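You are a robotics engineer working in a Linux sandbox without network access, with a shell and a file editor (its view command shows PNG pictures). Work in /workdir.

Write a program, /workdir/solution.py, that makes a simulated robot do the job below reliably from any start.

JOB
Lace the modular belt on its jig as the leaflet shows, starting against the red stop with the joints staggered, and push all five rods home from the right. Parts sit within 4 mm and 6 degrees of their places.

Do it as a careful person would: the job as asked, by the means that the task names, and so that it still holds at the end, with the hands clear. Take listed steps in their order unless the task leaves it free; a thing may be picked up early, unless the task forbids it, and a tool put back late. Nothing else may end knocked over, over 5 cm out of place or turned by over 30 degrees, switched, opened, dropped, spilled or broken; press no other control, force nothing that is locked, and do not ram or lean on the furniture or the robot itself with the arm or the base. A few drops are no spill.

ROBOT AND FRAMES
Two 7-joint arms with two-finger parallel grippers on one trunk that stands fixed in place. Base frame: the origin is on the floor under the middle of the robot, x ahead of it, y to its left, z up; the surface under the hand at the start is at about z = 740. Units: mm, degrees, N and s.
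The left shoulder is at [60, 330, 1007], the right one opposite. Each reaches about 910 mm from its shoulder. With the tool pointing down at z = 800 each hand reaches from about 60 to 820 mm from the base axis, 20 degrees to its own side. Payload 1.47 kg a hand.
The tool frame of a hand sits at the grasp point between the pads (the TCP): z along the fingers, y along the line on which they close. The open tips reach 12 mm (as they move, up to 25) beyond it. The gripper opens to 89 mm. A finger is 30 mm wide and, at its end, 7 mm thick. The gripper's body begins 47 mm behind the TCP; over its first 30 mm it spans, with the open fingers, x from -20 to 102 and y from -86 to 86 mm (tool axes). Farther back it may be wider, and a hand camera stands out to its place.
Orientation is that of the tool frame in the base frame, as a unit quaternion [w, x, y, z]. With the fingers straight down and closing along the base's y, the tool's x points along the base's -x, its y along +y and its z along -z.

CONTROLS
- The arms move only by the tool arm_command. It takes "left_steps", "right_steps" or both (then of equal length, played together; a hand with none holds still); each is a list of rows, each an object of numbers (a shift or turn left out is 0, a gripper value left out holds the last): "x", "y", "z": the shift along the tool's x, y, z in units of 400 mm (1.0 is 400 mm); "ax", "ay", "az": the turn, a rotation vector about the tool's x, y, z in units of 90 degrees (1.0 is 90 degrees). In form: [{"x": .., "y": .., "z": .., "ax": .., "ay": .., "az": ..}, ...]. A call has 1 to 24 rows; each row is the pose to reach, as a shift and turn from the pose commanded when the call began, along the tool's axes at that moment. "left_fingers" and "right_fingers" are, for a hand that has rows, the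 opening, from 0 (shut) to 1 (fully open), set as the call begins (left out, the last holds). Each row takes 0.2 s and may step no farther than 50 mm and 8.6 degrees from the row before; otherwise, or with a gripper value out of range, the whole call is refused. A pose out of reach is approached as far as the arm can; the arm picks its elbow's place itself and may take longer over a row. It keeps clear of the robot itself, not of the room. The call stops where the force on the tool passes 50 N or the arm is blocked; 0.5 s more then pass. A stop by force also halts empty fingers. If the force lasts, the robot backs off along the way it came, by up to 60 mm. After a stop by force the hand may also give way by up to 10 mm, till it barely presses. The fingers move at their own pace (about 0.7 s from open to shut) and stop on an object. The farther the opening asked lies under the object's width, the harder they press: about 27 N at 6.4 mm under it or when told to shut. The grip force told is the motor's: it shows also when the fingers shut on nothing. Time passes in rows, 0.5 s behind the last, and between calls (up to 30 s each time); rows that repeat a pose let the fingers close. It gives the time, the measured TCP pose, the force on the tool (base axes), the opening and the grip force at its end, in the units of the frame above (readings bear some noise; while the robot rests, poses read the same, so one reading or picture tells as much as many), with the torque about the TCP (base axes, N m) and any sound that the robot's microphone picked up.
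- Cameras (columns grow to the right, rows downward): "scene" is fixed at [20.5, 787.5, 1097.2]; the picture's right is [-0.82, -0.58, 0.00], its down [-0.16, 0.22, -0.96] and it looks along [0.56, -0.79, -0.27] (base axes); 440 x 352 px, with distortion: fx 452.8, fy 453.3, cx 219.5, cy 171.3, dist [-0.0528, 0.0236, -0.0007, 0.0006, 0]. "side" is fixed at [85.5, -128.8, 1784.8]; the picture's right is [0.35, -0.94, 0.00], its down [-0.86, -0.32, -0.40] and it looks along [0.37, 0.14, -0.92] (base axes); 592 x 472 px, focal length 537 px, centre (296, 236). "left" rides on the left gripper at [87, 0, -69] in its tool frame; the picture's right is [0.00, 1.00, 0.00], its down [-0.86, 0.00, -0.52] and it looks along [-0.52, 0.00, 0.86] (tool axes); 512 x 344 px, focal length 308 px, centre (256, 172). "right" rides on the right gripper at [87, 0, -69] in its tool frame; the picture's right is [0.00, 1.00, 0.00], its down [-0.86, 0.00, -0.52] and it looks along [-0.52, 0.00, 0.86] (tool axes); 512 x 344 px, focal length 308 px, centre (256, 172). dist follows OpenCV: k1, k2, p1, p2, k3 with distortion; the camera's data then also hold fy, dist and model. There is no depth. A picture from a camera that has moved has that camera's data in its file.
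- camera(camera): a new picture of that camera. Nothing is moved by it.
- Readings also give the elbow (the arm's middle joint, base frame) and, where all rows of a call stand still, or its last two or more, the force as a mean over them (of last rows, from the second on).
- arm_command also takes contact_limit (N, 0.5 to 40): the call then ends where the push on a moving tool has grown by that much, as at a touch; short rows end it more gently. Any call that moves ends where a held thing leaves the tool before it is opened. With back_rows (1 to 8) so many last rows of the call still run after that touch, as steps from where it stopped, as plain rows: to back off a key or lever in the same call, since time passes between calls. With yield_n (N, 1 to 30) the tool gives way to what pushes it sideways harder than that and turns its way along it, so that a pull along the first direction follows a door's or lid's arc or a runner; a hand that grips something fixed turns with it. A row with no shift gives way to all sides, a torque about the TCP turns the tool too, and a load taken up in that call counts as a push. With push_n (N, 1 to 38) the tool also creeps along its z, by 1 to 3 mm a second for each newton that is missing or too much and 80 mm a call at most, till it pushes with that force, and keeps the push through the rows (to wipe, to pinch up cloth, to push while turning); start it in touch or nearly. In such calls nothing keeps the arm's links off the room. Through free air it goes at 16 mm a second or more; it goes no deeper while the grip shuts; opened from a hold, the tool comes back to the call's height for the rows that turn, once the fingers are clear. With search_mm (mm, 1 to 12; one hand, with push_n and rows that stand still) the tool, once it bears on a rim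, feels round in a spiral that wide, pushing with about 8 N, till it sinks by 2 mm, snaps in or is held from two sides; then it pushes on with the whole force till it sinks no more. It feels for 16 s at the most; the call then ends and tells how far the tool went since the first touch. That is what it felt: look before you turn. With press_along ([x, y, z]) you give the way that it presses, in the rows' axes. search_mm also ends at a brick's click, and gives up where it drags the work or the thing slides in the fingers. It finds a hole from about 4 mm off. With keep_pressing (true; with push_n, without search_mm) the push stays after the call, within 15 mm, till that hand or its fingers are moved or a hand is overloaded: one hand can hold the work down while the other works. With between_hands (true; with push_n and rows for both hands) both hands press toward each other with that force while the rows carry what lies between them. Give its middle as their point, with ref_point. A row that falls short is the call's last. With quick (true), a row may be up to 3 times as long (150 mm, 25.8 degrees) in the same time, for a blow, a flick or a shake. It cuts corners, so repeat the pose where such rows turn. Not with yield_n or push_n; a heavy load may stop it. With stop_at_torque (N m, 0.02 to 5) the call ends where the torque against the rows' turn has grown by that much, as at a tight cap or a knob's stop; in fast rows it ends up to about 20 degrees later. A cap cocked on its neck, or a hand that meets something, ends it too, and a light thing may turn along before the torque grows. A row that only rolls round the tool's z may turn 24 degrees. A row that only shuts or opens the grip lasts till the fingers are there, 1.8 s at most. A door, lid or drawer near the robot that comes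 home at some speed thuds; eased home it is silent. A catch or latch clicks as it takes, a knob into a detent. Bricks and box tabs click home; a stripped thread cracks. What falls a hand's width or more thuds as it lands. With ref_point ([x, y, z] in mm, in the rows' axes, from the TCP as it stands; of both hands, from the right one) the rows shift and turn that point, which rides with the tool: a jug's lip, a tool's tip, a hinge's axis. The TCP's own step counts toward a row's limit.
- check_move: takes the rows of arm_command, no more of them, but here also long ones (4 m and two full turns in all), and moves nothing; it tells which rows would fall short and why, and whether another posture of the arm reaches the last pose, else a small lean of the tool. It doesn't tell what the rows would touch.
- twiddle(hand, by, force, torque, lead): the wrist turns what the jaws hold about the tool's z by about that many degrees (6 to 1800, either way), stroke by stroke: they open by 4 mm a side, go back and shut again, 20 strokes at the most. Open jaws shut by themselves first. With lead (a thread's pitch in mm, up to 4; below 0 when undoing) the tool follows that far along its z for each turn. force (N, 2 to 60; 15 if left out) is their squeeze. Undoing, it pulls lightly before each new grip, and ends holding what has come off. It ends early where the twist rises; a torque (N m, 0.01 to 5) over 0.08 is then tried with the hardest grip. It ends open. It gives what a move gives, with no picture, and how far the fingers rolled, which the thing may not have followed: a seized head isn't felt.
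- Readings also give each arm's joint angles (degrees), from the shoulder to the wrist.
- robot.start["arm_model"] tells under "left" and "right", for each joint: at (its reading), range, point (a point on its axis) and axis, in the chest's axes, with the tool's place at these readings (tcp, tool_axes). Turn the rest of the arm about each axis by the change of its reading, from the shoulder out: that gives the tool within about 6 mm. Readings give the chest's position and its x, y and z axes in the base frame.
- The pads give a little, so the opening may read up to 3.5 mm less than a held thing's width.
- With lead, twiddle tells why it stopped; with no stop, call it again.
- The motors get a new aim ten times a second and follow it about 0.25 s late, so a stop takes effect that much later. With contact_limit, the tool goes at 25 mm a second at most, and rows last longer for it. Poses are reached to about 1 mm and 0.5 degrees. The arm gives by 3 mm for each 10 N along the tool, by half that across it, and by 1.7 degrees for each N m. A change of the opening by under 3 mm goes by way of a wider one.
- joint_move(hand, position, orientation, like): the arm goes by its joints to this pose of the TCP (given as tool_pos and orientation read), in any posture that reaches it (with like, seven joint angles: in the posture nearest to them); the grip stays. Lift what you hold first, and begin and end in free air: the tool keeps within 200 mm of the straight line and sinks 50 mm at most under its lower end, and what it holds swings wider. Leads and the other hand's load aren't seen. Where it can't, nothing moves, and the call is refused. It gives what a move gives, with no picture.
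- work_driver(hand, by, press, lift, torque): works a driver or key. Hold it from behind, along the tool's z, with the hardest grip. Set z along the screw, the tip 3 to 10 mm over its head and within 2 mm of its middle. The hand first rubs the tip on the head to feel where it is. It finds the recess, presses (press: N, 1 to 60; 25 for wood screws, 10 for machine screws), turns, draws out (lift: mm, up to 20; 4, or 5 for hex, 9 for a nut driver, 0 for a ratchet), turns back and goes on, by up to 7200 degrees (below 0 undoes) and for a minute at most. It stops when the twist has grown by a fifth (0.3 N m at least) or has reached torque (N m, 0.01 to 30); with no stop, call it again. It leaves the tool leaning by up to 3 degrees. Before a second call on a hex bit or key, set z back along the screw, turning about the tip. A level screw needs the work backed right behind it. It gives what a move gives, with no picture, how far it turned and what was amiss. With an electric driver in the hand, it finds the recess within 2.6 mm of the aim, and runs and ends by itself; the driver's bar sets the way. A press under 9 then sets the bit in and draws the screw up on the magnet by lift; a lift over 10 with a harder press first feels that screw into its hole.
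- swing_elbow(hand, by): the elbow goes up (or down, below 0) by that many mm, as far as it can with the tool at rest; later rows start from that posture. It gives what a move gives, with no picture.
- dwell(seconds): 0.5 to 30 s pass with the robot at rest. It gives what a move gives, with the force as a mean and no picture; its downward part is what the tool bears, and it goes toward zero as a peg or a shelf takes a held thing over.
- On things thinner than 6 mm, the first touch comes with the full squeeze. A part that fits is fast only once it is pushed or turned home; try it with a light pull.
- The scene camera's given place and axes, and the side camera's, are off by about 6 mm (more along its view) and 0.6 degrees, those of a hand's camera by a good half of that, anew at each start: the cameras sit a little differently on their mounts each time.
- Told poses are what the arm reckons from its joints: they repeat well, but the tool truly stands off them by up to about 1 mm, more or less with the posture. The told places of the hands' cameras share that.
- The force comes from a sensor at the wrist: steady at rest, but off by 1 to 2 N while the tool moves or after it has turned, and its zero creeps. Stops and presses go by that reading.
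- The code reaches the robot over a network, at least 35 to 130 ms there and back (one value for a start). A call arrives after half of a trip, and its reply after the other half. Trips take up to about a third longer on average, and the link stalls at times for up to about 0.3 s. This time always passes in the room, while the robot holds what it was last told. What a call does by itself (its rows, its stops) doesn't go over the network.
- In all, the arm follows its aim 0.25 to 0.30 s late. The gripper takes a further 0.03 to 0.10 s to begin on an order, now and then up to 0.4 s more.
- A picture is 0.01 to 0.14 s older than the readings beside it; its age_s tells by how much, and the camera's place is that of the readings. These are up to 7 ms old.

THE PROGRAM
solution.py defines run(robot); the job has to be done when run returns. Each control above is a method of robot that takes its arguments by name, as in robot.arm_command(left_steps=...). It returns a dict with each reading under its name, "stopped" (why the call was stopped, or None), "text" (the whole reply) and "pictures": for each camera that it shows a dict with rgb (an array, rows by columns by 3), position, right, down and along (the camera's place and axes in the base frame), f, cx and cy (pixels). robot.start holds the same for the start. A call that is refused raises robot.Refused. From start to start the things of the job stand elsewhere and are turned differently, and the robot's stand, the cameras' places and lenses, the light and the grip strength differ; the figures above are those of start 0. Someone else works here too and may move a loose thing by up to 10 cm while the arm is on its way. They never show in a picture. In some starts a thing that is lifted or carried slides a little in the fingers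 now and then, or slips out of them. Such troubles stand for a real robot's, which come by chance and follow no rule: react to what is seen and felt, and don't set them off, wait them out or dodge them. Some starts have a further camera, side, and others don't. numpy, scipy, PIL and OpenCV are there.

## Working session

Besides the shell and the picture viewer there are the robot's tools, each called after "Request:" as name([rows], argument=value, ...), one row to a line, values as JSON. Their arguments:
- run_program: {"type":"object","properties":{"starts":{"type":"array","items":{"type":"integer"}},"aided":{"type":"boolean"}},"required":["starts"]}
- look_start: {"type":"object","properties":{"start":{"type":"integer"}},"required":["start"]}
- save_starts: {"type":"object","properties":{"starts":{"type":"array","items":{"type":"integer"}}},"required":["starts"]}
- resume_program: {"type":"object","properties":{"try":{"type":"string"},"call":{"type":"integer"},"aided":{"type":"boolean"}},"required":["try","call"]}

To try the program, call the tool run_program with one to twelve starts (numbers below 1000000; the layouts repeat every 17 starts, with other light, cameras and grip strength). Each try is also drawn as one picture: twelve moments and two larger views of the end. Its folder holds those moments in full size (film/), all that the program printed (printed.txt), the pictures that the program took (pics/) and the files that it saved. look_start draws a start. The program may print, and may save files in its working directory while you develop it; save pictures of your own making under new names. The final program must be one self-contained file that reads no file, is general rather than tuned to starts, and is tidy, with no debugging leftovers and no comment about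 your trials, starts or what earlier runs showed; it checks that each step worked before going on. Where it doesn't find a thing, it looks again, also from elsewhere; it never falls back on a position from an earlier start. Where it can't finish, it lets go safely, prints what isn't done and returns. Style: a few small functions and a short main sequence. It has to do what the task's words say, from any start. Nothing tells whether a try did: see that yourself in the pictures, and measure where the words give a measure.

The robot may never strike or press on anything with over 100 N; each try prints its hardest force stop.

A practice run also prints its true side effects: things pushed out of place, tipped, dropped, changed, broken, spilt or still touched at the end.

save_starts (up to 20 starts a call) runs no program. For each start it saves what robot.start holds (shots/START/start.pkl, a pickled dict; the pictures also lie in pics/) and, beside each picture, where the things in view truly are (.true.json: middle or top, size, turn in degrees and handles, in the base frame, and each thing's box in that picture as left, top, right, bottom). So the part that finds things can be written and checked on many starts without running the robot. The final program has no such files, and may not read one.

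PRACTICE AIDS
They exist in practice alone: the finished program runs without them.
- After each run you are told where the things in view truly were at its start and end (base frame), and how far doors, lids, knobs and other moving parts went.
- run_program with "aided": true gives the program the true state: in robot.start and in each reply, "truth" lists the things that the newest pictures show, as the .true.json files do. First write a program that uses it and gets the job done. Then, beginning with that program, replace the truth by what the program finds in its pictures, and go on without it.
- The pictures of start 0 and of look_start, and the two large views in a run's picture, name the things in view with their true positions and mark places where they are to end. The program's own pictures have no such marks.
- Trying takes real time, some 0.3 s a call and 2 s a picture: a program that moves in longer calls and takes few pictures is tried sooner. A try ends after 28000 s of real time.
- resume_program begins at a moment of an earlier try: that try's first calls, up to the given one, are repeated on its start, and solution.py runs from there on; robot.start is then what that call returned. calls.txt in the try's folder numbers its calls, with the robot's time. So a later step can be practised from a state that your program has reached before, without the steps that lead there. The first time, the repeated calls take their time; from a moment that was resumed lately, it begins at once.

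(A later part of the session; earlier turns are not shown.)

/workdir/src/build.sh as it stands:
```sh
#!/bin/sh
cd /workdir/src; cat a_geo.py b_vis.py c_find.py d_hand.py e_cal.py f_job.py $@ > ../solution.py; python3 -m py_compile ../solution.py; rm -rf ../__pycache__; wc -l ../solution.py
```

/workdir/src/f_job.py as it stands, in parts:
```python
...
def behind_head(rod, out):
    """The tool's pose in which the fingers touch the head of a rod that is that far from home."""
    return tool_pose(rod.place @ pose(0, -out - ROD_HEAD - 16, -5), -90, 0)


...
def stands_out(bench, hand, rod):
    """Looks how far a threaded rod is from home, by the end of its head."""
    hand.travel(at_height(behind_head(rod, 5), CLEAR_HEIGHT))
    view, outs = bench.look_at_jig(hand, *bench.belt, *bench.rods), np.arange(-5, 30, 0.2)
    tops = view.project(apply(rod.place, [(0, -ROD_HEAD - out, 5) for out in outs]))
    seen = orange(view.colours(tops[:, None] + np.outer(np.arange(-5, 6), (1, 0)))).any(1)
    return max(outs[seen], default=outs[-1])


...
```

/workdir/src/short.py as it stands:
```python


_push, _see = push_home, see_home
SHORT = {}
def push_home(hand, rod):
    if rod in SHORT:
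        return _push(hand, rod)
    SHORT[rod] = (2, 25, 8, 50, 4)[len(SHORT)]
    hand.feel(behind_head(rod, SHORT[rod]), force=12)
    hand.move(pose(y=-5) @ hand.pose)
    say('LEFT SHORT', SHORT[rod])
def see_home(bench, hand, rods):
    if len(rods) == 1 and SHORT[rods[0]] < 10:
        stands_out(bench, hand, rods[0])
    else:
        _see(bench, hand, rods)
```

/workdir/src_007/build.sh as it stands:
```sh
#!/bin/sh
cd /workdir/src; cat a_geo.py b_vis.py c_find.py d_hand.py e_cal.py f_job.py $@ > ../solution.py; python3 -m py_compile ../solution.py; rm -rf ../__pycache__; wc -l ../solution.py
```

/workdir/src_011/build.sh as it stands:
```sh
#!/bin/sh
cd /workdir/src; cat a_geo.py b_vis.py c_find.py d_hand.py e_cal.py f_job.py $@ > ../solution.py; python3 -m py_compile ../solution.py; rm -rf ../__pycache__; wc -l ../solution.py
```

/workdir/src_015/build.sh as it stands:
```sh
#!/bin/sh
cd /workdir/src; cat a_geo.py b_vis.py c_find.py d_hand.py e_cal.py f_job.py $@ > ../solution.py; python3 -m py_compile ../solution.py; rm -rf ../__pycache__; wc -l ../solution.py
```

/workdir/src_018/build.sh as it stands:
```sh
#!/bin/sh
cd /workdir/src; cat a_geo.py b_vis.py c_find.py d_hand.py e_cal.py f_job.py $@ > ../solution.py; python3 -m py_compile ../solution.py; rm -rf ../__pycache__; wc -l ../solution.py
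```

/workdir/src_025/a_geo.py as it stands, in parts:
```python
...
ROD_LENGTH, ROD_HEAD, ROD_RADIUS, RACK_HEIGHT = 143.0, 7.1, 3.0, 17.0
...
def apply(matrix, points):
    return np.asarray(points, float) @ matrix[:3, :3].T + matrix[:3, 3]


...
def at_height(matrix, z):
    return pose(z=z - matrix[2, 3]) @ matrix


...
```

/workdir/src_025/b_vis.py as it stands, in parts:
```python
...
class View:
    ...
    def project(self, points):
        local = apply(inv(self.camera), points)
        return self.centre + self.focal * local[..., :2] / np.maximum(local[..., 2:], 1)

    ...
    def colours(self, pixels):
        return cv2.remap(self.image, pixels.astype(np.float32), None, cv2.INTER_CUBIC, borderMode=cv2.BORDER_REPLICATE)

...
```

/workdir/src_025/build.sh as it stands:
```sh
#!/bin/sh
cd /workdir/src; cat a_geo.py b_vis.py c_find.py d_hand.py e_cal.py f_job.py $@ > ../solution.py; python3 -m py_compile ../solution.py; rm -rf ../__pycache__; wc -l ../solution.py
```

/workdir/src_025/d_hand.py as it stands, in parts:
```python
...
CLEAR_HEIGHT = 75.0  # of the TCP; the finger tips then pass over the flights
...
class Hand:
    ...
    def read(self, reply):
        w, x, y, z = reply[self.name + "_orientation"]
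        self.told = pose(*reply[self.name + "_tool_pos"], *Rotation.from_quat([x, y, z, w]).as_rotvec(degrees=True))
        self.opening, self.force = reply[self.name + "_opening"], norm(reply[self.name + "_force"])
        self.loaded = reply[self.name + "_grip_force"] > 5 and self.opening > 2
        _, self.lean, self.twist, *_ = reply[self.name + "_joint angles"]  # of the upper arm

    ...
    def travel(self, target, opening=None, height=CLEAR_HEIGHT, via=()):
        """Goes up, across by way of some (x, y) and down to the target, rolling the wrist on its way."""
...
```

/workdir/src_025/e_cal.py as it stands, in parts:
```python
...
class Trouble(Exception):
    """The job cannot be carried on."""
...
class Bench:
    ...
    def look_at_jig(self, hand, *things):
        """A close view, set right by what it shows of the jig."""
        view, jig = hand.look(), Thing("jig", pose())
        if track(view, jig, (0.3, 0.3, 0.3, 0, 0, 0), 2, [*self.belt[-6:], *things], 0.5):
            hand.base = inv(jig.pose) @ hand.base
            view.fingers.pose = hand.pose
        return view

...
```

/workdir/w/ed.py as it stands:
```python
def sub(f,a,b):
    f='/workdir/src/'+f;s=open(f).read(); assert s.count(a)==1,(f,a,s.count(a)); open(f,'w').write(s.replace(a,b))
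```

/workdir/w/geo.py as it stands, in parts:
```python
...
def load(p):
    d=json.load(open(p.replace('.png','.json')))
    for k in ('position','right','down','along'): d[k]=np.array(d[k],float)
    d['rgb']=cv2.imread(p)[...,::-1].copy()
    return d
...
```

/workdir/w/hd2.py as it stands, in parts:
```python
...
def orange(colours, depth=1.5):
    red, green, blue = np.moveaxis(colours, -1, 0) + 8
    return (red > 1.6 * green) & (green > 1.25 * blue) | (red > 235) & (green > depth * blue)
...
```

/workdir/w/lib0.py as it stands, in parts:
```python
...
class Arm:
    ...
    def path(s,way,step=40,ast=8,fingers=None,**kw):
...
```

```bash
cd /workdir && grep -h "STANDS_OUT\|LEFT SHORT" runs/026_*/trace.txt | cut -c1-40 | tr '\n' ';'; cd w; python3 - <<'EOF'
from ed import sub
sub('f_job.py','''    hand.travel(at_height(behind_head(rod, 5), CLEAR_HEIGHT))
    view, outs = bench.look_at_jig(hand, *bench.belt, *bench.rods), np.arange(-5, 30, 0.2)
    tops = view.project(apply(rod.place, [(0, -ROD_HEAD - out, 5) for out in outs]))
    seen = orange(view.colours(tops[:, None] + np.outer(np.arange(-5, 6), (1, 0)))).any(1)
    return max(outs[seen], default=outs[-1])
''','''    for near in np.arange(0, ROD_LENGTH, 20):
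        hand.travel(at_height(behind_head(rod, near + 5), CLEAR_HEIGHT))
        view, outs = bench.look_at_jig(hand, *bench.belt, *bench.rods), near + np.arange(-5, 20, 0.2)
        tops = view.project(apply(rod.place, [(0, -ROD_HEAD - out, 5) for out in outs]))
        seen = orange(view.colours(tops[:, None] + np.outer(np.arange(-5, 6), (1, 0)))).any(1)
        if seen.any() and not seen[-1]:
            return outs[seen].max()
    raise Trouble("the head of a rod is not to be seen")
''')
EOF
cd ../src && ./build.sh dev.py short.py
```

```text
LEFT SHORT 2;STANDS_OUT 0.8 rod [-45.54 -70.8    7.  ;LEFT SHORT 25;STANDS_OUT 23.6 rod [-83.35 -70.8    7. ;STANDS_OUT -0.2 rod [-83.35 -70.8    7. ;LEFT SHORT 8;STANDS_OUT 7.2 rod [-120.86  -70.8     7;LEFT SHORT 50;STANDS_OUT 29.8 rod [-158.94  -70.8     ;STANDS_OUT 29.8 rod [-158.94  -70.8     ;STANDS_OUT 29.8 rod [-158.94  -70.8     ;STANDS_OUT 29.8 rod [-158.94  -70.8     ;STANDS_OUT 29.8 rod [-158.94  -70.8     ;LEFT SHORT 2;STANDS_OUT 1.4 rod [-45.63 -70.8    7.  ;LEFT SHORT 25;STANDS_OUT 23.2 rod [-83.15 -70.8    7. ;STANDS_OUT 0.0 rod [-83.15 -70.8    7.  ;LEFT SHORT 8;STANDS_OUT 7.2 rod [-121.29  -70.8     7;LEFT SHORT 50;STANDS_OUT 29.8 rod [-158.68  -70.8     ;STANDS_OUT 29.8 rod [-158.68  -70.8     ;STANDS_OUT 29.8 rod [-158.68  -70.8     ;STANDS_OUT 29.8 rod [-158.68  -70.8     ;STANDS_OUT 29.8 rod [-158.68  -70.8     ;1357 ../solution.py
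```

Request:
run_program(starts=[505,509])

```text
start 505: the program ran to its end; ended at 857 s after 486 calls; force stops 0; side effects: none; picture: runs/027_start505/film.png
truly, at the start (base frame, mm): long belt module middle [712.0, 300.0, 747.0], turned -90.0 degrees; short belt module middle [390.0, -358.0, 747.0], turned -69.0 degrees; short flight module middle [373.0, 328.0, 760.0], turned -89.0 degrees; long flight module middle [636.0, 160.0, 760.0], turned -90.0 degrees; long belt module middle [553.0, 139.0, 747.0], turned -94.0 degrees; short belt module middle [378.0, -274.0, 747.0], turned -68.0 degrees; short belt module middle [439.0, -191.0, 747.0], turned -117.0 degrees; long belt module middle [449.0, 298.0, 747.0], turned -90.0 degrees; long flight module middle [550.0, 313.0, 760.0], turned -66.0 degrees; short flight module middle [355.0, 230.0, 760.0], turned -81.0 degrees; short belt module middle [390.0, 145.0, 747.0], turned -129.0 degrees; long belt module middle [476.0, 175.0, 747.0], turned -82.0 degrees; hinge rod middle [466.0, -321.0, 757.0], turned 180.0 degrees; hinge rod middle [506.0, -321.0, 757.0], turned 180.0 degrees; hinge rod middle [546.0, -321.0, 757.0], turned 180.0 degrees; hinge rod middle [586.0, -321.0, 757.0], turned 180.0 degrees
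truly, at the end (base frame, mm): long belt module middle [422.0, -43.0, 777.0], turned -89.0 degrees; short belt module middle [422.0, 29.0, 777.0], turned -90.0 degrees; short flight module middle [460.0, -67.0, 790.0], turned -90.0 degrees; long flight module middle [573.0, -43.0, 790.0], turned -90.0 degrees; long belt module middle [610.0, 5.0, 777.0], turned -90.0 degrees; short belt module middle [497.0, 29.0, 777.0], turned -90.0 degrees; short belt module middle [535.0, -67.0, 777.0], turned -90.0 degrees; long belt module middle [498.0, -43.0, 777.0], turned -90.0 degrees; long flight module middle [460.0, 5.0, 790.0], turned -90.0 degrees; short flight module middle [573.0, 29.0, 790.0], turned -90.0 degrees; short belt module middle [610.0, -67.0, 777.0], turned -90.0 degrees; long belt module middle [535.0, 5.0, 777.0], turned -90.0 degrees; hinge rod middle [479.0, -23.0, 777.0], turned -180.0 degrees; hinge rod middle [516.0, -23.0, 777.0], turned -180.0 degrees; hinge rod middle [554.0, -23.0, 777.0], turned 180.0 degrees; hinge rod middle [591.0, -23.0, 777.0], turned 180.0 degrees

start 509: the program ran to its end; ended at 765 s after 479 calls; force stops 0; side effects: none; picture: runs/027_start509/film.png
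truly, at the start (base frame, mm): long belt module middle [645.0, 312.0, 747.0], turned -100.0 degrees; short belt module middle [396.0, -347.0, 747.0], turned -81.0 degrees; short flight module middle [386.0, 332.0, 760.0], turned -116.0 degrees; long flight module middle [639.0, 162.0, 760.0], turned -120.0 degrees; long belt module middle [538.0, 143.0, 747.0], turned -85.0 degrees; short belt module middle [490.0, -160.0, 747.0], turned -94.0 degrees; short belt module middle [405.0, -154.0, 747.0], turned -55.0 degrees; long belt module middle [466.0, 283.0, 747.0], turned -92.0 degrees; long flight module middle [556.0, 305.0, 760.0], turned -76.0 degrees; short flight module middle [382.0, 247.0, 760.0], turned -100.0 degrees; short belt module middle [377.0, 118.0, 747.0], turned -81.0 degrees; long belt module middle [450.0, 122.0, 747.0], turned -93.0 degrees; hinge rod middle [466.0, -321.0, 757.0], turned 180.0 degrees; hinge rod middle [506.0, -321.0, 757.0], turned 180.0 degrees; hinge rod middle [546.0, -321.0, 757.0], turned 180.0 degrees; hinge rod middle [586.0, -321.0, 757.0], turned 180.0 degrees
truly, at the end (base frame, mm): long belt module middle [422.0, -43.0, 777.0], turned -90.0 degrees; short belt module middle [422.0, 29.0, 777.0], turned -90.0 degrees; short flight module middle [460.0, -67.0, 790.0], turned -90.0 degrees; long flight module middle [573.0, -43.0, 790.0], turned -90.0 degrees; long belt module middle [610.0, 5.0, 777.0], turned -90.0 degrees; short belt module middle [535.0, -67.0, 777.0], turned -90.0 degrees; short belt module middle [497.0, 29.0, 777.0], turned -90.0 degrees; long belt module middle [498.0, -43.0, 777.0], turned -90.0 degrees; long flight module middle [460.0, 5.0, 790.0], turned -90.0 degrees; short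 flight module middle [573.0, 29.0, 790.0], turned -90.0 degrees; short belt module middle [610.0, -67.0, 777.0], turned -90.0 degrees; long belt module middle [535.0, 5.0, 777.0], turned -90.0 degrees; hinge rod middle [479.0, -23.0, 777.0], turned 180.0 degrees; hinge rod middle [517.0, -23.0, 777.0], turned 180.0 degrees; hinge rod middle [554.0, -23.0, 777.0], turned 180.0 degrees; hinge rod middle [592.0, -23.0, 777.0], turned 180.0 degrees
```

```bash
cd /workdir && for d in runs/027_*; do grep -h "STANDS_OUT\|LEFT SHORT" $d/trace.txt | sed 's/ rod \[/@/; s/ *-70.8.*//' | tr '\n' ';'; echo; done; grep -h "track jig" runs/027_start505/trace.txt | tail -10; cd src && ./build.sh && cp -r /workdir/src /workdir/src_028 && md5sum ../solution.py && awk 'length>120' ../solution.py; python3 -m pyflakes ../solution.py 2>&1 | head
```

```text
LEFT SHORT 2;STANDS_OUT 1.4@-45.98;LEFT SHORT 25;STANDS_OUT 24.2@-82.91;STANDS_OUT -0.2@-82.91;LEFT SHORT 8;STANDS_OUT 6.8@-120.66;LEFT SHORT 50;STANDS_OUT 49.4@-159.08;STANDS_OUT -0.2@-159.08;LEFT SHORT 4;STANDS_OUT 3.4@-196.52;STANDS_OUT 3.4@-196.52;STANDS_OUT -0.2@-159.08;STANDS_OUT 6.2@-120.66;STANDS_OUT -0.2@-82.91;STANDS_OUT 1.0@-45.98;STANDS_OUT -0.6@-196.52;STANDS_OUT -0.4@-159.08;STANDS_OUT -0.4@-120.66;STANDS_OUT -0.4@-82.91;STANDS_OUT -0.4@-45.98;
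LEFT SHORT 2;STANDS_OUT 1.8@-45.5;LEFT SHORT 25;STANDS_OUT 24.0@-82.82;STANDS_OUT 0.0@-82.82;LEFT SHORT 8;STANDS_OUT 6.4@-121.06;LEFT SHORT 50;STANDS_OUT 49.2@-158.23;STANDS_OUT -0.2@-158.23;LEFT SHORT 4;STANDS_OUT 3.2@-196.54;STANDS_OUT 3.0@-196.54;STANDS_OUT 0.4@-158.23;STANDS_OUT 5.2@-121.06;STANDS_OUT -0.2@-82.82;STANDS_OUT 1.4@-45.5;STANDS_OUT -0.4@-196.54;STANDS_OUT 0.2@-158.23;STANDS_OUT -0.4@-121.06;STANDS_OUT -0.2@-82.82;STANDS_OUT -0.4@-45.5;
    track jig [-0.06 -0.13 -0.02  0.    0.    0.  ] m0.84 True
    track jig [-0.11 -0.09  0.18  0.    0.    0.  ] m0.71 True
    track jig [-0.12 -0.4   0.32  0.    0.    0.  ] m0.76 True
    track jig [-0.23 -0.12  0.08  0.    0.    0.  ] m0.75 True
    track jig [ 0.24 -0.09  0.24  0.    0.    0.  ] m0.74 True
    track jig [ 0.1   0.56 -0.65  0.    0.    0.  ] m0.65 True
    track jig [ 0.2   0.07 -0.1   0.    0.    0.  ] m0.66 True
    track jig [-0.42 -0.41  0.26  0.    0.    0.  ] m0.73 True
    track jig [-0.09 -0.02  0.16  0.    0.    0.  ] m0.71 True
    track jig [ 0.35 -0.05  0.24  0.    0.    0.  ] m0.75 True
1291 ../solution.py
ba12c93cea00f4abb2a72a285ca33587  ../solution.py
python3.13: No module named pyflakes
```

Request:
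run_program(starts=[512,513,514,515,516,517,518,519,520,521,522,523])

```text
start 512: the program ran to its end; ended at 756 s after 450 calls; force stops 0; side effects: none; picture: runs/028_start512/film.png
truly, at the start (base frame, mm): long belt module middle [644.0, 322.0, 747.0], turned -100.0 degrees; short belt module middle [401.0, -397.0, 747.0], turned -69.0 degrees; short flight module middle [375.0, 319.0, 760.0], turned -91.0 degrees; long flight module middle [658.0, 171.0, 760.0], turned -81.0 degrees; long belt module middle [556.0, 139.0, 747.0], turned -96.0 degrees; short belt module middle [352.0, -292.0, 747.0], turned -96.0 degrees; short belt module middle [489.0, -167.0, 747.0], turned -65.0 degrees; long belt module middle [460.0, 273.0, 747.0], turned -96.0 degrees; long flight module middle [563.0, 336.0, 760.0], turned -93.0 degrees; short flight module middle [363.0, 244.0, 760.0], turned -89.0 degrees; short belt module middle [378.0, 131.0, 747.0], turned -95.0 degrees; long belt module middle [462.0, 109.0, 747.0], turned -88.0 degrees; hinge rod middle [466.0, -321.0, 757.0], turned 180.0 degrees; hinge rod middle [506.0, -321.0, 757.0], turned 180.0 degrees; hinge rod middle [546.0, -321.0, 757.0], turned 180.0 degrees; hinge rod middle [586.0, -321.0, 757.0], turned 180.0 degrees
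truly, at the end (base frame, mm): long belt module middle [421.0, -43.0, 777.0], turned -90.0 degrees; short belt module middle [421.0, 29.0, 777.0], turned -90.0 degrees; short flight module middle [459.0, -67.0, 790.0], turned -90.0 degrees; long flight module middle [573.0, -43.0, 790.0], turned -90.0 degrees; long belt module middle [610.0, 5.0, 777.0], turned -90.0 degrees; short belt module middle [535.0, -67.0, 777.0], turned -90.0 degrees; long belt module middle [497.0, -43.0, 777.0], turned -90.0 degrees; long flight module middle [459.0, 5.0, 790.0], turned -90.0 degrees; short flight module middle [573.0, 29.0, 790.0], turned -90.0 degrees; short belt module middle [610.0, -67.0, 777.0], turned -90.0 degrees; long belt module middle [535.0, 5.0, 777.0], turned -90.0 degrees; hinge rod middle [478.0, -23.0, 777.0], turned 180.0 degrees; hinge rod middle [516.0, -23.0, 777.0], turned 180.0 degrees; hinge rod middle [554.0, -23.0, 777.0], turned -180.0 degrees; hinge rod middle [591.0, -23.0, 777.0], turned -180.0 degrees; hinge rod middle [440.0, -23.0, 777.0], turned 0.0 degrees

start 513: the program ran to its end; ended at 766 s after 448 calls; force stops 0; side effects: none; picture: runs/028_start513/film.png
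truly, at the start (base frame, mm): long belt module middle [638.0, 256.0, 747.0], turned -67.0 degrees; short belt module middle [385.0, -353.0, 747.0], turned -95.0 degrees; short flight module middle [369.0, 316.0, 760.0], turned -69.0 degrees; long flight module middle [668.0, 134.0, 760.0], turned -88.0 degrees; long belt module middle [540.0, 117.0, 747.0], turned -88.0 degrees; short belt module middle [469.0, -172.0, 747.0], turned -85.0 degrees; short belt module middle [392.0, -191.0, 747.0], turned -79.0 degrees; long belt module middle [466.0, 320.0, 747.0], turned -93.0 degrees; long flight module middle [543.0, 275.0, 760.0], turned -98.0 degrees; short flight module middle [369.0, 243.0, 760.0], turned -87.0 degrees; short belt module middle [368.0, 119.0, 747.0], turned -68.0 degrees; long belt module middle [458.0, 185.0, 747.0], turned -84.0 degrees; hinge rod middle [466.0, -321.0, 757.0], turned 180.0 degrees; hinge rod middle [506.0, -321.0, 757.0], turned 180.0 degrees; hinge rod middle [546.0, -321.0, 757.0], turned 180.0 degrees; hinge rod middle [586.0, -321.0, 757.0], turned 180.0 degrees
truly, at the end (base frame, mm): long belt module middle [498.0, -43.0, 777.0], turned -90.0 degrees; short belt module middle [421.0, 29.0, 777.0], turned -90.0 degrees; short flight module middle [460.0, -67.0, 790.0], turned -90.0 degrees; long flight module middle [573.0, -43.0, 790.0], turned -90.0 degrees; long belt module middle [610.0, 5.0, 777.0], turned -90.0 degrees; short belt module middle [535.0, -67.0, 777.0], turned -90.0 degrees; short belt module middle [497.0, 29.0, 777.0], turned -90.0 degrees; long belt module middle [421.0, -43.0, 777.0], turned -89.0 degrees; long flight module middle [459.0, 5.0, 790.0], turned -90.0 degrees; short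 flight module middle [573.0, 29.0, 790.0], turned -90.0 degrees; short belt module middle [610.0, -67.0, 777.0], turned -90.0 degrees; long belt module middle [535.0, 5.0, 777.0], turned -90.0 degrees; hinge rod middle [479.0, -23.0, 777.0], turned -180.0 degrees; hinge rod middle [516.0, -23.0, 777.0], turned 0.0 degrees; hinge rod middle [554.0, -23.0, 777.0], turned -180.0 degrees; hinge rod middle [591.0, -23.0, 777.0], turned -180.0 degrees

start 514: the program ran to its end; ended at 826 s after 457 calls; force stops 0; side effects: none; picture: runs/028_start514/film.png
truly, at the start (base frame, mm): long belt module middle [654.0, 319.0, 747.0], turned -63.0 degrees; short belt module middle [388.0, -341.0, 747.0], turned -68.0 degrees; short flight module middle [359.0, 336.0, 760.0], turned -119.0 degrees; long flight module middle [638.0, 161.0, 760.0], turned -113.0 degrees; long belt module middle [550.0, 167.0, 747.0], turned -86.0 degrees; short belt module middle [364.0, -260.0, 747.0], turned -86.0 degrees; short belt module middle [470.0, -132.0, 747.0], turned -116.0 degrees; long belt module middle [463.0, 321.0, 747.0], turned -95.0 degrees; long flight module middle [549.0, 319.0, 760.0], turned -107.0 degrees; short flight module middle [356.0, 212.0, 760.0], turned -86.0 degrees; short belt module middle [356.0, 143.0, 747.0], turned -91.0 degrees; long belt module middle [459.0, 181.0, 747.0], turned -100.0 degrees; hinge rod middle [466.0, -321.0, 757.0], turned 180.0 degrees; hinge rod middle [506.0, -321.0, 757.0], turned 180.0 degrees; hinge rod middle [546.0, -321.0, 757.0], turned 180.0 degrees; hinge rod middle [586.0, -321.0, 757.0], turned 180.0 degrees
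truly, at the end (base frame, mm): long belt module middle [421.0, -43.0, 777.0], turned -89.0 degrees; short belt module middle [422.0, 29.0, 777.0], turned -90.0 degrees; short flight module middle [460.0, -67.0, 790.0], turned -90.0 degrees; long flight module middle [573.0, -43.0, 790.0], turned -90.0 degrees; long belt module middle [610.0, 5.0, 777.0], turned -90.0 degrees; short belt module middle [497.0, 29.0, 777.0], turned -90.0 degrees; short belt module middle [535.0, -67.0, 777.0], turned -90.0 degrees; long belt module middle [497.0, -43.0, 777.0], turned -90.0 degrees; long flight module middle [459.0, 5.0, 789.0], turned -90.0 degrees; short flight module middle [573.0, 29.0, 790.0], turned -90.0 degrees; short belt module middle [610.0, -67.0, 777.0], turned -90.0 degrees; long belt module middle [535.0, 5.0, 777.0], turned -90.0 degrees; hinge rod middle [478.0, -23.0, 777.0], turned -180.0 degrees; hinge rod middle [516.0, -23.0, 777.0], turned 180.0 degrees; hinge rod middle [554.0, -23.0, 777.0], turned 180.0 degrees; hinge rod middle [592.0, -23.0, 777.0], turned -180.0 degrees

start 515: the program ran to its end; ended at 850 s after 482 calls; force stops 0; side effects: none; picture: runs/028_start515/film.png
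truly, at the start (base frame, mm): long belt module middle [725.0, 277.0, 747.0], turned -88.0 degrees; short belt module middle [363.0, -352.0, 747.0], turned -90.0 degrees; short flight module middle [351.0, 325.0, 760.0], turned -103.0 degrees; long flight module middle [692.0, 77.0, 760.0], turned -90.0 degrees; long belt module middle [576.0, 157.0, 747.0], turned -67.0 degrees; short belt module middle [380.0, -261.0, 747.0], turned -95.0 degrees; short belt module middle [436.0, -148.0, 747.0], turned -79.0 degrees; long belt module middle [455.0, 289.0, 747.0], turned -88.0 degrees; long flight module middle [552.0, 297.0, 760.0], turned -77.0 degrees; short flight module middle [352.0, 226.0, 760.0], turned -99.0 degrees; short belt module middle [356.0, 125.0, 747.0], turned -92.0 degrees; long belt module middle [455.0, 134.0, 747.0], turned -99.0 degrees; hinge rod middle [466.0, -321.0, 757.0], turned 180.0 degrees; hinge rod middle [506.0, -321.0, 757.0], turned 180.0 degrees; hinge rod middle [546.0, -321.0, 757.0], turned 180.0 degrees; hinge rod middle [586.0, -321.0, 757.0], turned 180.0 degrees
truly, at the end (base frame, mm): long belt module middle [421.0, -43.0, 777.0], turned -90.0 degrees; short belt module middle [421.0, 29.0, 777.0], turned -90.0 degrees; short flight module middle [459.0, -67.0, 790.0], turned -90.0 degrees; long flight module middle [459.0, 5.0, 790.0], turned -90.0 degrees; long belt module middle [610.0, 5.0, 777.0], turned -90.0 degrees; short belt module middle [497.0, 29.0, 777.0], turned -90.0 degrees; short belt module middle [535.0, -67.0, 777.0], turned -90.0 degrees; long belt module middle [498.0, -43.0, 777.0], turned -90.0 degrees; long flight module middle [573.0, -43.0, 790.0], turned -90.0 degrees; short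 flight module middle [573.0, 29.0, 790.0], turned -90.0 degrees; short belt module middle [610.0, -67.0, 777.0], turned -90.0 degrees; long belt module middle [535.0, 5.0, 777.0], turned -90.0 degrees; hinge rod middle [478.0, -23.0, 777.0], turned 180.0 degrees; hinge rod middle [516.0, -23.0, 777.0], turned 0.0 degrees; hinge rod middle [554.0, -23.0, 777.0], turned -180.0 degrees; hinge rod middle [592.0, -23.0, 777.0], turned -180.0 degrees

start 516: the program ran to its end; ended at 777 s after 447 calls; force stops 0; side effects: none; picture: runs/028_start516/film.png
truly, at the start (base frame, mm): long belt module middle [640.0, 332.0, 747.0], turned -108.0 degrees; short belt module middle [387.0, -371.0, 747.0], turned -83.0 degrees; short flight module middle [356.0, 308.0, 760.0], turned -109.0 degrees; long flight module middle [640.0, 172.0, 760.0], turned -86.0 degrees; long belt module middle [548.0, 119.0, 747.0], turned -84.0 degrees; short belt module middle [481.0, -144.0, 747.0], turned -57.0 degrees; short belt module middle [357.0, -211.0, 747.0], turned -93.0 degrees; long belt module middle [464.0, 278.0, 747.0], turned -88.0 degrees; long flight module middle [547.0, 289.0, 760.0], turned -101.0 degrees; short flight module middle [361.0, 224.0, 760.0], turned -86.0 degrees; short belt module middle [366.0, 139.0, 747.0], turned -82.0 degrees; long belt module middle [468.0, 137.0, 747.0], turned -83.0 degrees; hinge rod middle [466.0, -321.0, 757.0], turned 180.0 degrees; hinge rod middle [506.0, -321.0, 757.0], turned 180.0 degrees; hinge rod middle [546.0, -321.0, 757.0], turned 180.0 degrees; hinge rod middle [586.0, -321.0, 757.0], turned 180.0 degrees
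truly, at the end (base frame, mm): long belt module middle [421.0, -43.0, 777.0], turned -89.0 degrees; short belt module middle [421.0, 29.0, 777.0], turned -90.0 degrees; short flight module middle [459.0, -67.0, 789.0], turned -90.0 degrees; long flight module middle [573.0, -43.0, 790.0], turned -90.0 degrees; long belt module middle [610.0, 5.0, 777.0], turned -90.0 degrees; short belt module middle [535.0, -67.0, 777.0], turned -90.0 degrees; short belt module middle [497.0, 29.0, 777.0], turned -90.0 degrees; long belt module middle [497.0, -43.0, 777.0], turned -90.0 degrees; long flight module middle [459.0, 5.0, 790.0], turned -90.0 degrees; short flight module middle [573.0, 29.0, 790.0], turned -90.0 degrees; short belt module middle [610.0, -67.0, 777.0], turned -90.0 degrees; long belt module middle [535.0, 5.0, 777.0], turned -90.0 degrees; hinge rod middle [478.0, -23.0, 777.0], turned -180.0 degrees; hinge rod middle [516.0, -23.0, 777.0], turned 180.0 degrees; hinge rod middle [554.0, -23.0, 777.0], turned 180.0 degrees; hinge rod middle [591.0, -23.0, 777.0], turned -180.0 degrees

start 517: the program ran to its end; ended at 729 s after 434 calls; force stops 0; side effects: none; picture: runs/028_start517/film.png
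truly, at the start (base frame, mm): long belt module middle [666.0, 247.0, 747.0], turned -99.0 degrees; short belt module middle [393.0, -385.0, 747.0], turned -100.0 degrees; short flight module middle [455.0, 224.0, 760.0], turned -85.0 degrees; long flight module middle [648.0, 117.0, 760.0], turned -52.0 degrees; long belt module middle [544.0, 161.0, 747.0], turned -91.0 degrees; short belt module middle [370.0, -284.0, 747.0], turned -81.0 degrees; short belt module middle [491.0, -191.0, 747.0], turned -115.0 degrees; long belt module middle [461.0, 322.0, 747.0], turned -81.0 degrees; long flight module middle [547.0, 284.0, 760.0], turned -85.0 degrees; short flight module middle [360.0, 240.0, 760.0], turned -108.0 degrees; short belt module middle [370.0, 130.0, 747.0], turned -76.0 degrees; long belt module middle [458.0, 110.0, 747.0], turned -103.0 degrees; hinge rod middle [466.0, -321.0, 757.0], turned 180.0 degrees; hinge rod middle [506.0, -321.0, 757.0], turned 180.0 degrees; hinge rod middle [546.0, -321.0, 757.0], turned 180.0 degrees; hinge rod middle [586.0, -321.0, 757.0], turned 180.0 degrees
truly, at the end (base frame, mm): long belt module middle [497.0, -43.0, 777.0], turned -90.0 degrees; short belt module middle [421.0, 29.0, 777.0], turned -90.0 degrees; short flight module middle [573.0, 29.0, 790.0], turned -90.0 degrees; long flight module middle [573.0, -43.0, 790.0], turned -90.0 degrees; long belt module middle [535.0, 5.0, 777.0], turned -90.0 degrees; short belt module middle [497.0, 29.0, 777.0], turned -90.0 degrees; short belt module middle [535.0, -67.0, 777.0], turned -90.0 degrees; long belt module middle [421.0, -43.0, 777.0], turned -89.0 degrees; long flight module middle [459.0, 5.0, 790.0], turned -90.0 degrees; short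 flight module middle [460.0, -67.0, 790.0], turned -90.0 degrees; short belt module middle [610.0, -67.0, 777.0], turned -90.0 degrees; long belt module middle [610.0, 5.0, 777.0], turned -90.0 degrees; hinge rod middle [478.0, -23.0, 777.0], turned -180.0 degrees; hinge rod middle [516.0, -23.0, 777.0], turned 180.0 degrees; hinge rod middle [554.0, -23.0, 777.0], turned -180.0 degrees; hinge rod middle [591.0, -23.0, 777.0], turned -180.0 degrees

start 518: the program ran to its end; ended at 756 s after 440 calls; force stops 0; side effects: none; picture: runs/028_start518/film.png
truly, at the start (base frame, mm): long belt module middle [630.0, 325.0, 747.0], turned -109.0 degrees; short belt module middle [411.0, -414.0, 747.0], turned -78.0 degrees; short flight module middle [357.0, 328.0, 760.0], turned -63.0 degrees; long flight module middle [619.0, 168.0, 760.0], turned -90.0 degrees; long belt module middle [546.0, 117.0, 747.0], turned -83.0 degrees; short belt module middle [390.0, -305.0, 747.0], turned -88.0 degrees; short belt module middle [395.0, -220.0, 747.0], turned -113.0 degrees; long belt module middle [470.0, 287.0, 747.0], turned -89.0 degrees; long flight module middle [541.0, 283.0, 760.0], turned -93.0 degrees; short flight module middle [352.0, 224.0, 760.0], turned -94.0 degrees; short belt module middle [369.0, 118.0, 747.0], turned -103.0 degrees; long belt module middle [456.0, 148.0, 747.0], turned -86.0 degrees; hinge rod middle [466.0, -321.0, 757.0], turned 180.0 degrees; hinge rod middle [506.0, -321.0, 757.0], turned 180.0 degrees; hinge rod middle [546.0, -321.0, 757.0], turned 180.0 degrees; hinge rod middle [586.0, -321.0, 757.0], turned 180.0 degrees
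truly, at the end (base frame, mm): long belt module middle [421.0, -43.0, 777.0], turned -90.0 degrees; short belt module middle [421.0, 29.0, 777.0], turned -90.0 degrees; short flight module middle [459.0, -67.0, 790.0], turned -90.0 degrees; long flight module middle [573.0, -43.0, 790.0], turned -90.0 degrees; long belt module middle [610.0, 5.0, 777.0], turned -90.0 degrees; short belt module middle [497.0, 29.0, 777.0], turned -90.0 degrees; short belt module middle [535.0, -67.0, 777.0], turned -90.0 degrees; long belt module middle [497.0, -43.0, 777.0], turned -90.0 degrees; long flight module middle [459.0, 5.0, 790.0], turned -90.0 degrees; short flight module middle [573.0, 29.0, 790.0], turned -90.0 degrees; short belt module middle [610.0, -67.0, 777.0], turned -90.0 degrees; long belt module middle [535.0, 5.0, 777.0], turned -90.0 degrees; hinge rod middle [478.0, -23.0, 777.0], turned 180.0 degrees; hinge rod middle [516.0, -23.0, 777.0], turned 0.0 degrees; hinge rod middle [554.0, -23.0, 777.0], turned -180.0 degrees; hinge rod middle [592.0, -23.0, 777.0], turned 0.0 degrees

start 519: the program ran to its end; ended at 750 s after 447 calls; force stops 0; side effects: none; picture: runs/028_start519/film.png
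truly, at the start (base frame, mm): long belt module middle [661.0, 296.0, 747.0], turned -64.0 degrees; short belt module middle [355.0, -387.0, 747.0], turned -85.0 degrees; short flight module middle [381.0, 325.0, 760.0], turned -85.0 degrees; long flight module middle [638.0, 135.0, 760.0], turned -90.0 degrees; long belt module middle [547.0, 139.0, 747.0], turned -74.0 degrees; short belt module middle [495.0, -157.0, 747.0], turned -113.0 degrees; short belt module middle [386.0, -234.0, 747.0], turned -77.0 degrees; long belt module middle [452.0, 279.0, 747.0], turned -91.0 degrees; long flight module middle [547.0, 310.0, 760.0], turned -103.0 degrees; short flight module middle [351.0, 244.0, 760.0], turned -87.0 degrees; short belt module middle [382.0, 138.0, 747.0], turned -88.0 degrees; long belt module middle [460.0, 156.0, 747.0], turned -83.0 degrees; hinge rod middle [466.0, -321.0, 757.0], turned 180.0 degrees; hinge rod middle [506.0, -321.0, 757.0], turned 180.0 degrees; hinge rod middle [546.0, -321.0, 757.0], turned 180.0 degrees; hinge rod middle [586.0, -321.0, 757.0], turned 180.0 degrees
truly, at the end (base frame, mm): long belt module middle [421.0, -43.0, 777.0], turned -90.0 degrees; short belt module middle [421.0, 29.0, 777.0], turned -90.0 degrees; short flight module middle [458.0, -67.0, 790.0], turned -91.0 degrees; long flight module middle [573.0, -43.0, 790.0], turned -90.0 degrees; long belt module middle [610.0, 5.0, 777.0], turned -90.0 degrees; short belt module middle [535.0, -67.0, 777.0], turned -90.0 degrees; short belt module middle [498.0, 29.0, 777.0], turned -90.0 degrees; long belt module middle [497.0, -43.0, 777.0], turned -90.0 degrees; long flight module middle [459.0, 5.0, 790.0], turned -91.0 degrees; short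 flight module middle [573.0, 29.0, 790.0], turned -90.0 degrees; short belt module middle [610.0, -67.0, 777.0], turned -90.0 degrees; long belt module middle [535.0, 5.0, 777.0], turned -90.0 degrees; hinge rod middle [478.0, -23.0, 777.0], turned -179.0 degrees; hinge rod middle [516.0, -23.0, 777.0], turned 180.0 degrees; hinge rod middle [554.0, -23.0, 777.0], turned 180.0 degrees; hinge rod middle [592.0, -23.0, 777.0], turned 180.0 degrees

start 520: the program ran to its end; ended at 871 s after 478 calls; force stops 0; side effects: none; picture: runs/028_start520/film.png
truly, at the start (base frame, mm): long belt module middle [659.0, 280.0, 747.0], turned -83.0 degrees; short belt module middle [382.0, -379.0, 747.0], turned -97.0 degrees; short flight module middle [377.0, 333.0, 760.0], turned -73.0 degrees; long flight module middle [634.0, 151.0, 760.0], turned -96.0 degrees; long belt module middle [544.0, 145.0, 747.0], turned -83.0 degrees; short belt module middle [478.0, -180.0, 747.0], turned -78.0 degrees; short belt module middle [393.0, -218.0, 747.0], turned -91.0 degrees; long belt module middle [461.0, 330.0, 747.0], turned -98.0 degrees; long flight module middle [547.0, 290.0, 760.0], turned -88.0 degrees; short flight module middle [356.0, 248.0, 760.0], turned -63.0 degrees; short belt module middle [361.0, 152.0, 747.0], turned -91.0 degrees; long belt module middle [457.0, 138.0, 747.0], turned -91.0 degrees; hinge rod middle [466.0, -321.0, 757.0], turned 180.0 degrees; hinge rod middle [506.0, -321.0, 757.0], turned 180.0 degrees; hinge rod middle [546.0, -321.0, 757.0], turned 180.0 degrees; hinge rod middle [586.0, -321.0, 757.0], turned 180.0 degrees
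truly, at the end (base frame, mm): long belt module middle [422.0, -43.0, 777.0], turned -90.0 degrees; short belt module middle [422.0, 29.0, 777.0], turned -90.0 degrees; short flight module middle [460.0, -67.0, 790.0], turned -90.0 degrees; long flight module middle [573.0, -43.0, 790.0], turned -90.0 degrees; long belt module middle [610.0, 5.0, 777.0], turned -90.0 degrees; short belt module middle [535.0, -67.0, 777.0], turned -90.0 degrees; short belt module middle [497.0, 29.0, 777.0], turned -90.0 degrees; long belt module middle [498.0, -43.0, 777.0], turned -90.0 degrees; long flight module middle [460.0, 5.0, 790.0], turned -90.0 degrees; short flight module middle [572.0, 29.0, 790.0], turned -90.0 degrees; short belt module middle [610.0, -67.0, 777.0], turned -90.0 degrees; long belt module middle [535.0, 5.0, 777.0], turned -90.0 degrees; hinge rod middle [479.0, -23.0, 777.0], turned -180.0 degrees; hinge rod middle [516.0, -23.0, 777.0], turned -180.0 degrees; hinge rod middle [554.0, -23.0, 777.0], turned -180.0 degrees; hinge rod middle [592.0, -23.0, 777.0], turned -180.0 degrees

start 521: the program ran to its end; ended at 756 s after 445 calls; force stops 0; side effects: none; picture: runs/028_start521/film.png
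truly, at the start (base frame, mm): long belt module middle [664.0, 313.0, 747.0], turned -105.0 degrees; short belt module middle [385.0, -406.0, 747.0], turned -104.0 degrees; short flight module middle [359.0, 294.0, 760.0], turned -53.0 degrees; long flight module middle [642.0, 157.0, 760.0], turned -91.0 degrees; long belt module middle [562.0, 166.0, 747.0], turned -98.0 degrees; short belt module middle [359.0, -305.0, 747.0], turned -109.0 degrees; short belt module middle [366.0, -188.0, 747.0], turned -76.0 degrees; long belt module middle [464.0, 310.0, 747.0], turned -94.0 degrees; long flight module middle [546.0, 335.0, 760.0], turned -93.0 degrees; short flight module middle [367.0, 214.0, 760.0], turned -96.0 degrees; short belt module middle [359.0, 125.0, 747.0], turned -65.0 degrees; long belt module middle [455.0, 127.0, 747.0], turned -97.0 degrees; hinge rod middle [466.0, -321.0, 757.0], turned 180.0 degrees; hinge rod middle [506.0, -321.0, 757.0], turned 180.0 degrees; hinge rod middle [546.0, -321.0, 757.0], turned 180.0 degrees; hinge rod middle [586.0, -321.0, 757.0], turned 180.0 degrees
truly, at the end (base frame, mm): long belt module middle [422.0, -43.0, 777.0], turned -90.0 degrees; short belt module middle [422.0, 29.0, 777.0], turned -90.0 degrees; short flight module middle [460.0, -67.0, 790.0], turned -90.0 degrees; long flight module middle [573.0, -43.0, 790.0], turned -90.0 degrees; long belt module middle [535.0, 5.0, 777.0], turned -90.0 degrees; short belt module middle [497.0, 29.0, 777.0], turned -90.0 degrees; short belt module middle [535.0, -67.0, 777.0], turned -90.0 degrees; long belt module middle [498.0, -43.0, 777.0], turned -90.0 degrees; long flight module middle [460.0, 5.0, 790.0], turned -90.0 degrees; short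 flight module middle [573.0, 29.0, 790.0], turned -90.0 degrees; short belt module middle [610.0, -67.0, 777.0], turned -90.0 degrees; long belt module middle [610.0, 5.0, 777.0], turned -90.0 degrees; hinge rod middle [479.0, -23.0, 777.0], turned -180.0 degrees; hinge rod middle [517.0, -23.0, 777.0], turned -180.0 degrees; hinge rod middle [554.0, -23.0, 777.0], turned -180.0 degrees; hinge rod middle [592.0, -23.0, 777.0], turned -180.0 degrees

start 522: the program ran to its end; ended at 851 s after 469 calls; force stops 0; side effects: none; picture: runs/028_start522/film.png
truly, at the start (base frame, mm): long belt module middle [712.0, 300.0, 747.0], turned -90.0 degrees; short belt module middle [390.0, -358.0, 747.0], turned -69.0 degrees; short flight module middle [373.0, 328.0, 760.0], turned -89.0 degrees; long flight module middle [636.0, 160.0, 760.0], turned -90.0 degrees; long belt module middle [553.0, 139.0, 747.0], turned -94.0 degrees; short belt module middle [378.0, -274.0, 747.0], turned -68.0 degrees; short belt module middle [439.0, -191.0, 747.0], turned -117.0 degrees; long belt module middle [449.0, 298.0, 747.0], turned -90.0 degrees; long flight module middle [550.0, 313.0, 760.0], turned -66.0 degrees; short flight module middle [355.0, 230.0, 760.0], turned -81.0 degrees; short belt module middle [390.0, 145.0, 747.0], turned -129.0 degrees; long belt module middle [476.0, 175.0, 747.0], turned -82.0 degrees; hinge rod middle [466.0, -321.0, 757.0], turned 180.0 degrees; hinge rod middle [506.0, -321.0, 757.0], turned 180.0 degrees; hinge rod middle [546.0, -321.0, 757.0], turned 180.0 degrees; hinge rod middle [586.0, -321.0, 757.0], turned 180.0 degrees
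truly, at the end (base frame, mm): long belt module middle [422.0, -43.0, 777.0], turned -90.0 degrees; short belt module middle [422.0, 29.0, 777.0], turned -90.0 degrees; short flight module middle [460.0, -67.0, 790.0], turned -90.0 degrees; long flight module middle [573.0, -43.0, 790.0], turned -90.0 degrees; long belt module middle [610.0, 5.0, 777.0], turned -90.0 degrees; short belt module middle [498.0, 29.0, 777.0], turned -90.0 degrees; short belt module middle [535.0, -67.0, 777.0], turned -90.0 degrees; long belt module middle [498.0, -43.0, 777.0], turned -90.0 degrees; long flight module middle [460.0, 5.0, 790.0], turned -90.0 degrees; short flight module middle [573.0, 29.0, 790.0], turned -90.0 degrees; short belt module middle [610.0, -67.0, 777.0], turned -90.0 degrees; long belt module middle [535.0, 5.0, 777.0], turned -90.0 degrees; hinge rod middle [479.0, -23.0, 777.0], turned -180.0 degrees; hinge rod middle [517.0, -23.0, 777.0], turned -180.0 degrees; hinge rod middle [554.0, -23.0, 777.0], turned -180.0 degrees; hinge rod middle [591.0, -23.0, 777.0], turned -180.0 degrees

start 523: the program ran to its end; ended at 787 s after 453 calls; force stops 0; side effects: none; picture: runs/028_start523/film.png
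truly, at the start (base frame, mm): long belt module middle [641.0, 267.0, 747.0], turned -70.0 degrees; short belt module middle [402.0, -360.0, 747.0], turned -89.0 degrees; short flight module middle [364.0, 346.0, 760.0], turned -107.0 degrees; long flight module middle [643.0, 143.0, 760.0], turned -61.0 degrees; long belt module middle [556.0, 117.0, 747.0], turned -89.0 degrees; short belt module middle [472.0, -193.0, 747.0], turned -106.0 degrees; short belt module middle [345.0, -185.0, 747.0], turned -89.0 degrees; long belt module middle [457.0, 278.0, 747.0], turned -98.0 degrees; long flight module middle [552.0, 338.0, 760.0], turned -97.0 degrees; short flight module middle [359.0, 253.0, 760.0], turned -82.0 degrees; short belt module middle [377.0, 106.0, 747.0], turned -83.0 degrees; long belt module middle [463.0, 112.0, 747.0], turned -81.0 degrees; hinge rod middle [466.0, -321.0, 757.0], turned 180.0 degrees; hinge rod middle [506.0, -321.0, 757.0], turned 180.0 degrees; hinge rod middle [546.0, -321.0, 757.0], turned 180.0 degrees; hinge rod middle [586.0, -321.0, 757.0], turned 180.0 degrees
truly, at the end (base frame, mm): long belt module middle [421.0, -43.0, 777.0], turned -90.0 degrees; short belt module middle [422.0, 29.0, 777.0], turned -90.0 degrees; short flight module middle [460.0, -67.0, 789.0], turned -90.0 degrees; long flight module middle [573.0, -43.0, 790.0], turned -90.0 degrees; long belt module middle [610.0, 5.0, 777.0], turned -90.0 degrees; short belt module middle [535.0, -67.0, 777.0], turned -90.0 degrees; short belt module middle [497.0, 29.0, 777.0], turned -90.0 degrees; long belt module middle [498.0, -43.0, 777.0], turned -90.0 degrees; long flight module middle [459.0, 5.0, 790.0], turned -90.0 degrees; short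 flight module middle [573.0, 29.0, 790.0], turned -90.0 degrees; short belt module middle [610.0, -67.0, 777.0], turned -90.0 degrees; long belt module middle [535.0, 5.0, 777.0], turned -90.0 degrees; hinge rod middle [479.0, -23.0, 777.0], turned -180.0 degrees; hinge rod middle [517.0, -23.0, 777.0], turned -180.0 degrees; hinge rod middle [554.0, -23.0, 777.0], turned -180.0 degrees; hinge rod middle [592.0, -23.0, 777.0], turned 180.0 degrees
```

```bash
cd /workdir && cat > w/fin.py <<'EOF'
import sys, glob, os, json
import numpy as np
from PIL import Image, ImageDraw
out=[]
for d in sorted(sum((glob.glob(f'runs/{r}_*') for r in sys.argv[1:]),[])):
    fs=sorted(glob.glob(d+'/pics/*.json'))
    tail=[]
    for f in fs[::-1]:
        j=json.load(open(f))
        if 'right' in os.path.basename(f) and j['along'][1]<-0.4 and j['position'][2]>900 and j['position'][1]>-60: tail.append((f,j['position'][0]))
        else: break
    print(d,len(tail),[round(x) for _,x in tail[::-1]], repr(open(d+'/printed.txt').read()))
    out.append((d,[Image.open(f[:-5]+'.png').convert('RGB') for f,_ in (tail[4],tail[2],tail[0])]))
W,H=512,165
m=Image.new('RGB',(W*3,H*len(out)))
for i,(d,ims) in enumerate(out):
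    for k,im in enumerate(ims):
        c=im.crop((0,0,W,H)); ImageDraw.Draw(c).text((4,152),d[5:],fill=(255,0,0)); m.paste(c,(W*k,H*i))
m.save('w/m.png')
EOF
python3 w/fin.py 028
```

```text
runs/028_start512 6 [441, 441, 478, 516, 554, 591] ''
runs/028_start513 6 [440, 440, 479, 516, 554, 591] ''
runs/028_start514 6 [442, 443, 480, 518, 557, 593] ''
runs/028_start515 11 [440, 440, 478, 516, 554, 591, 440, 479, 517, 554, 591] ''
runs/028_start516 6 [440, 440, 478, 516, 554, 592] ''
runs/028_start517 6 [440, 440, 478, 515, 554, 591] ''
runs/028_start518 6 [440, 440, 478, 516, 554, 591] ''
runs/028_start519 6 [440, 440, 479, 516, 554, 591] ''
runs/028_start520 6 [443, 443, 480, 518, 556, 593] ''
runs/028_start521 6 [441, 441, 480, 517, 554, 592] ''
runs/028_start522 6 [440, 440, 478, 516, 553, 591] ''
runs/028_start523 6 [440, 440, 478, 516, 553, 591] ''
```

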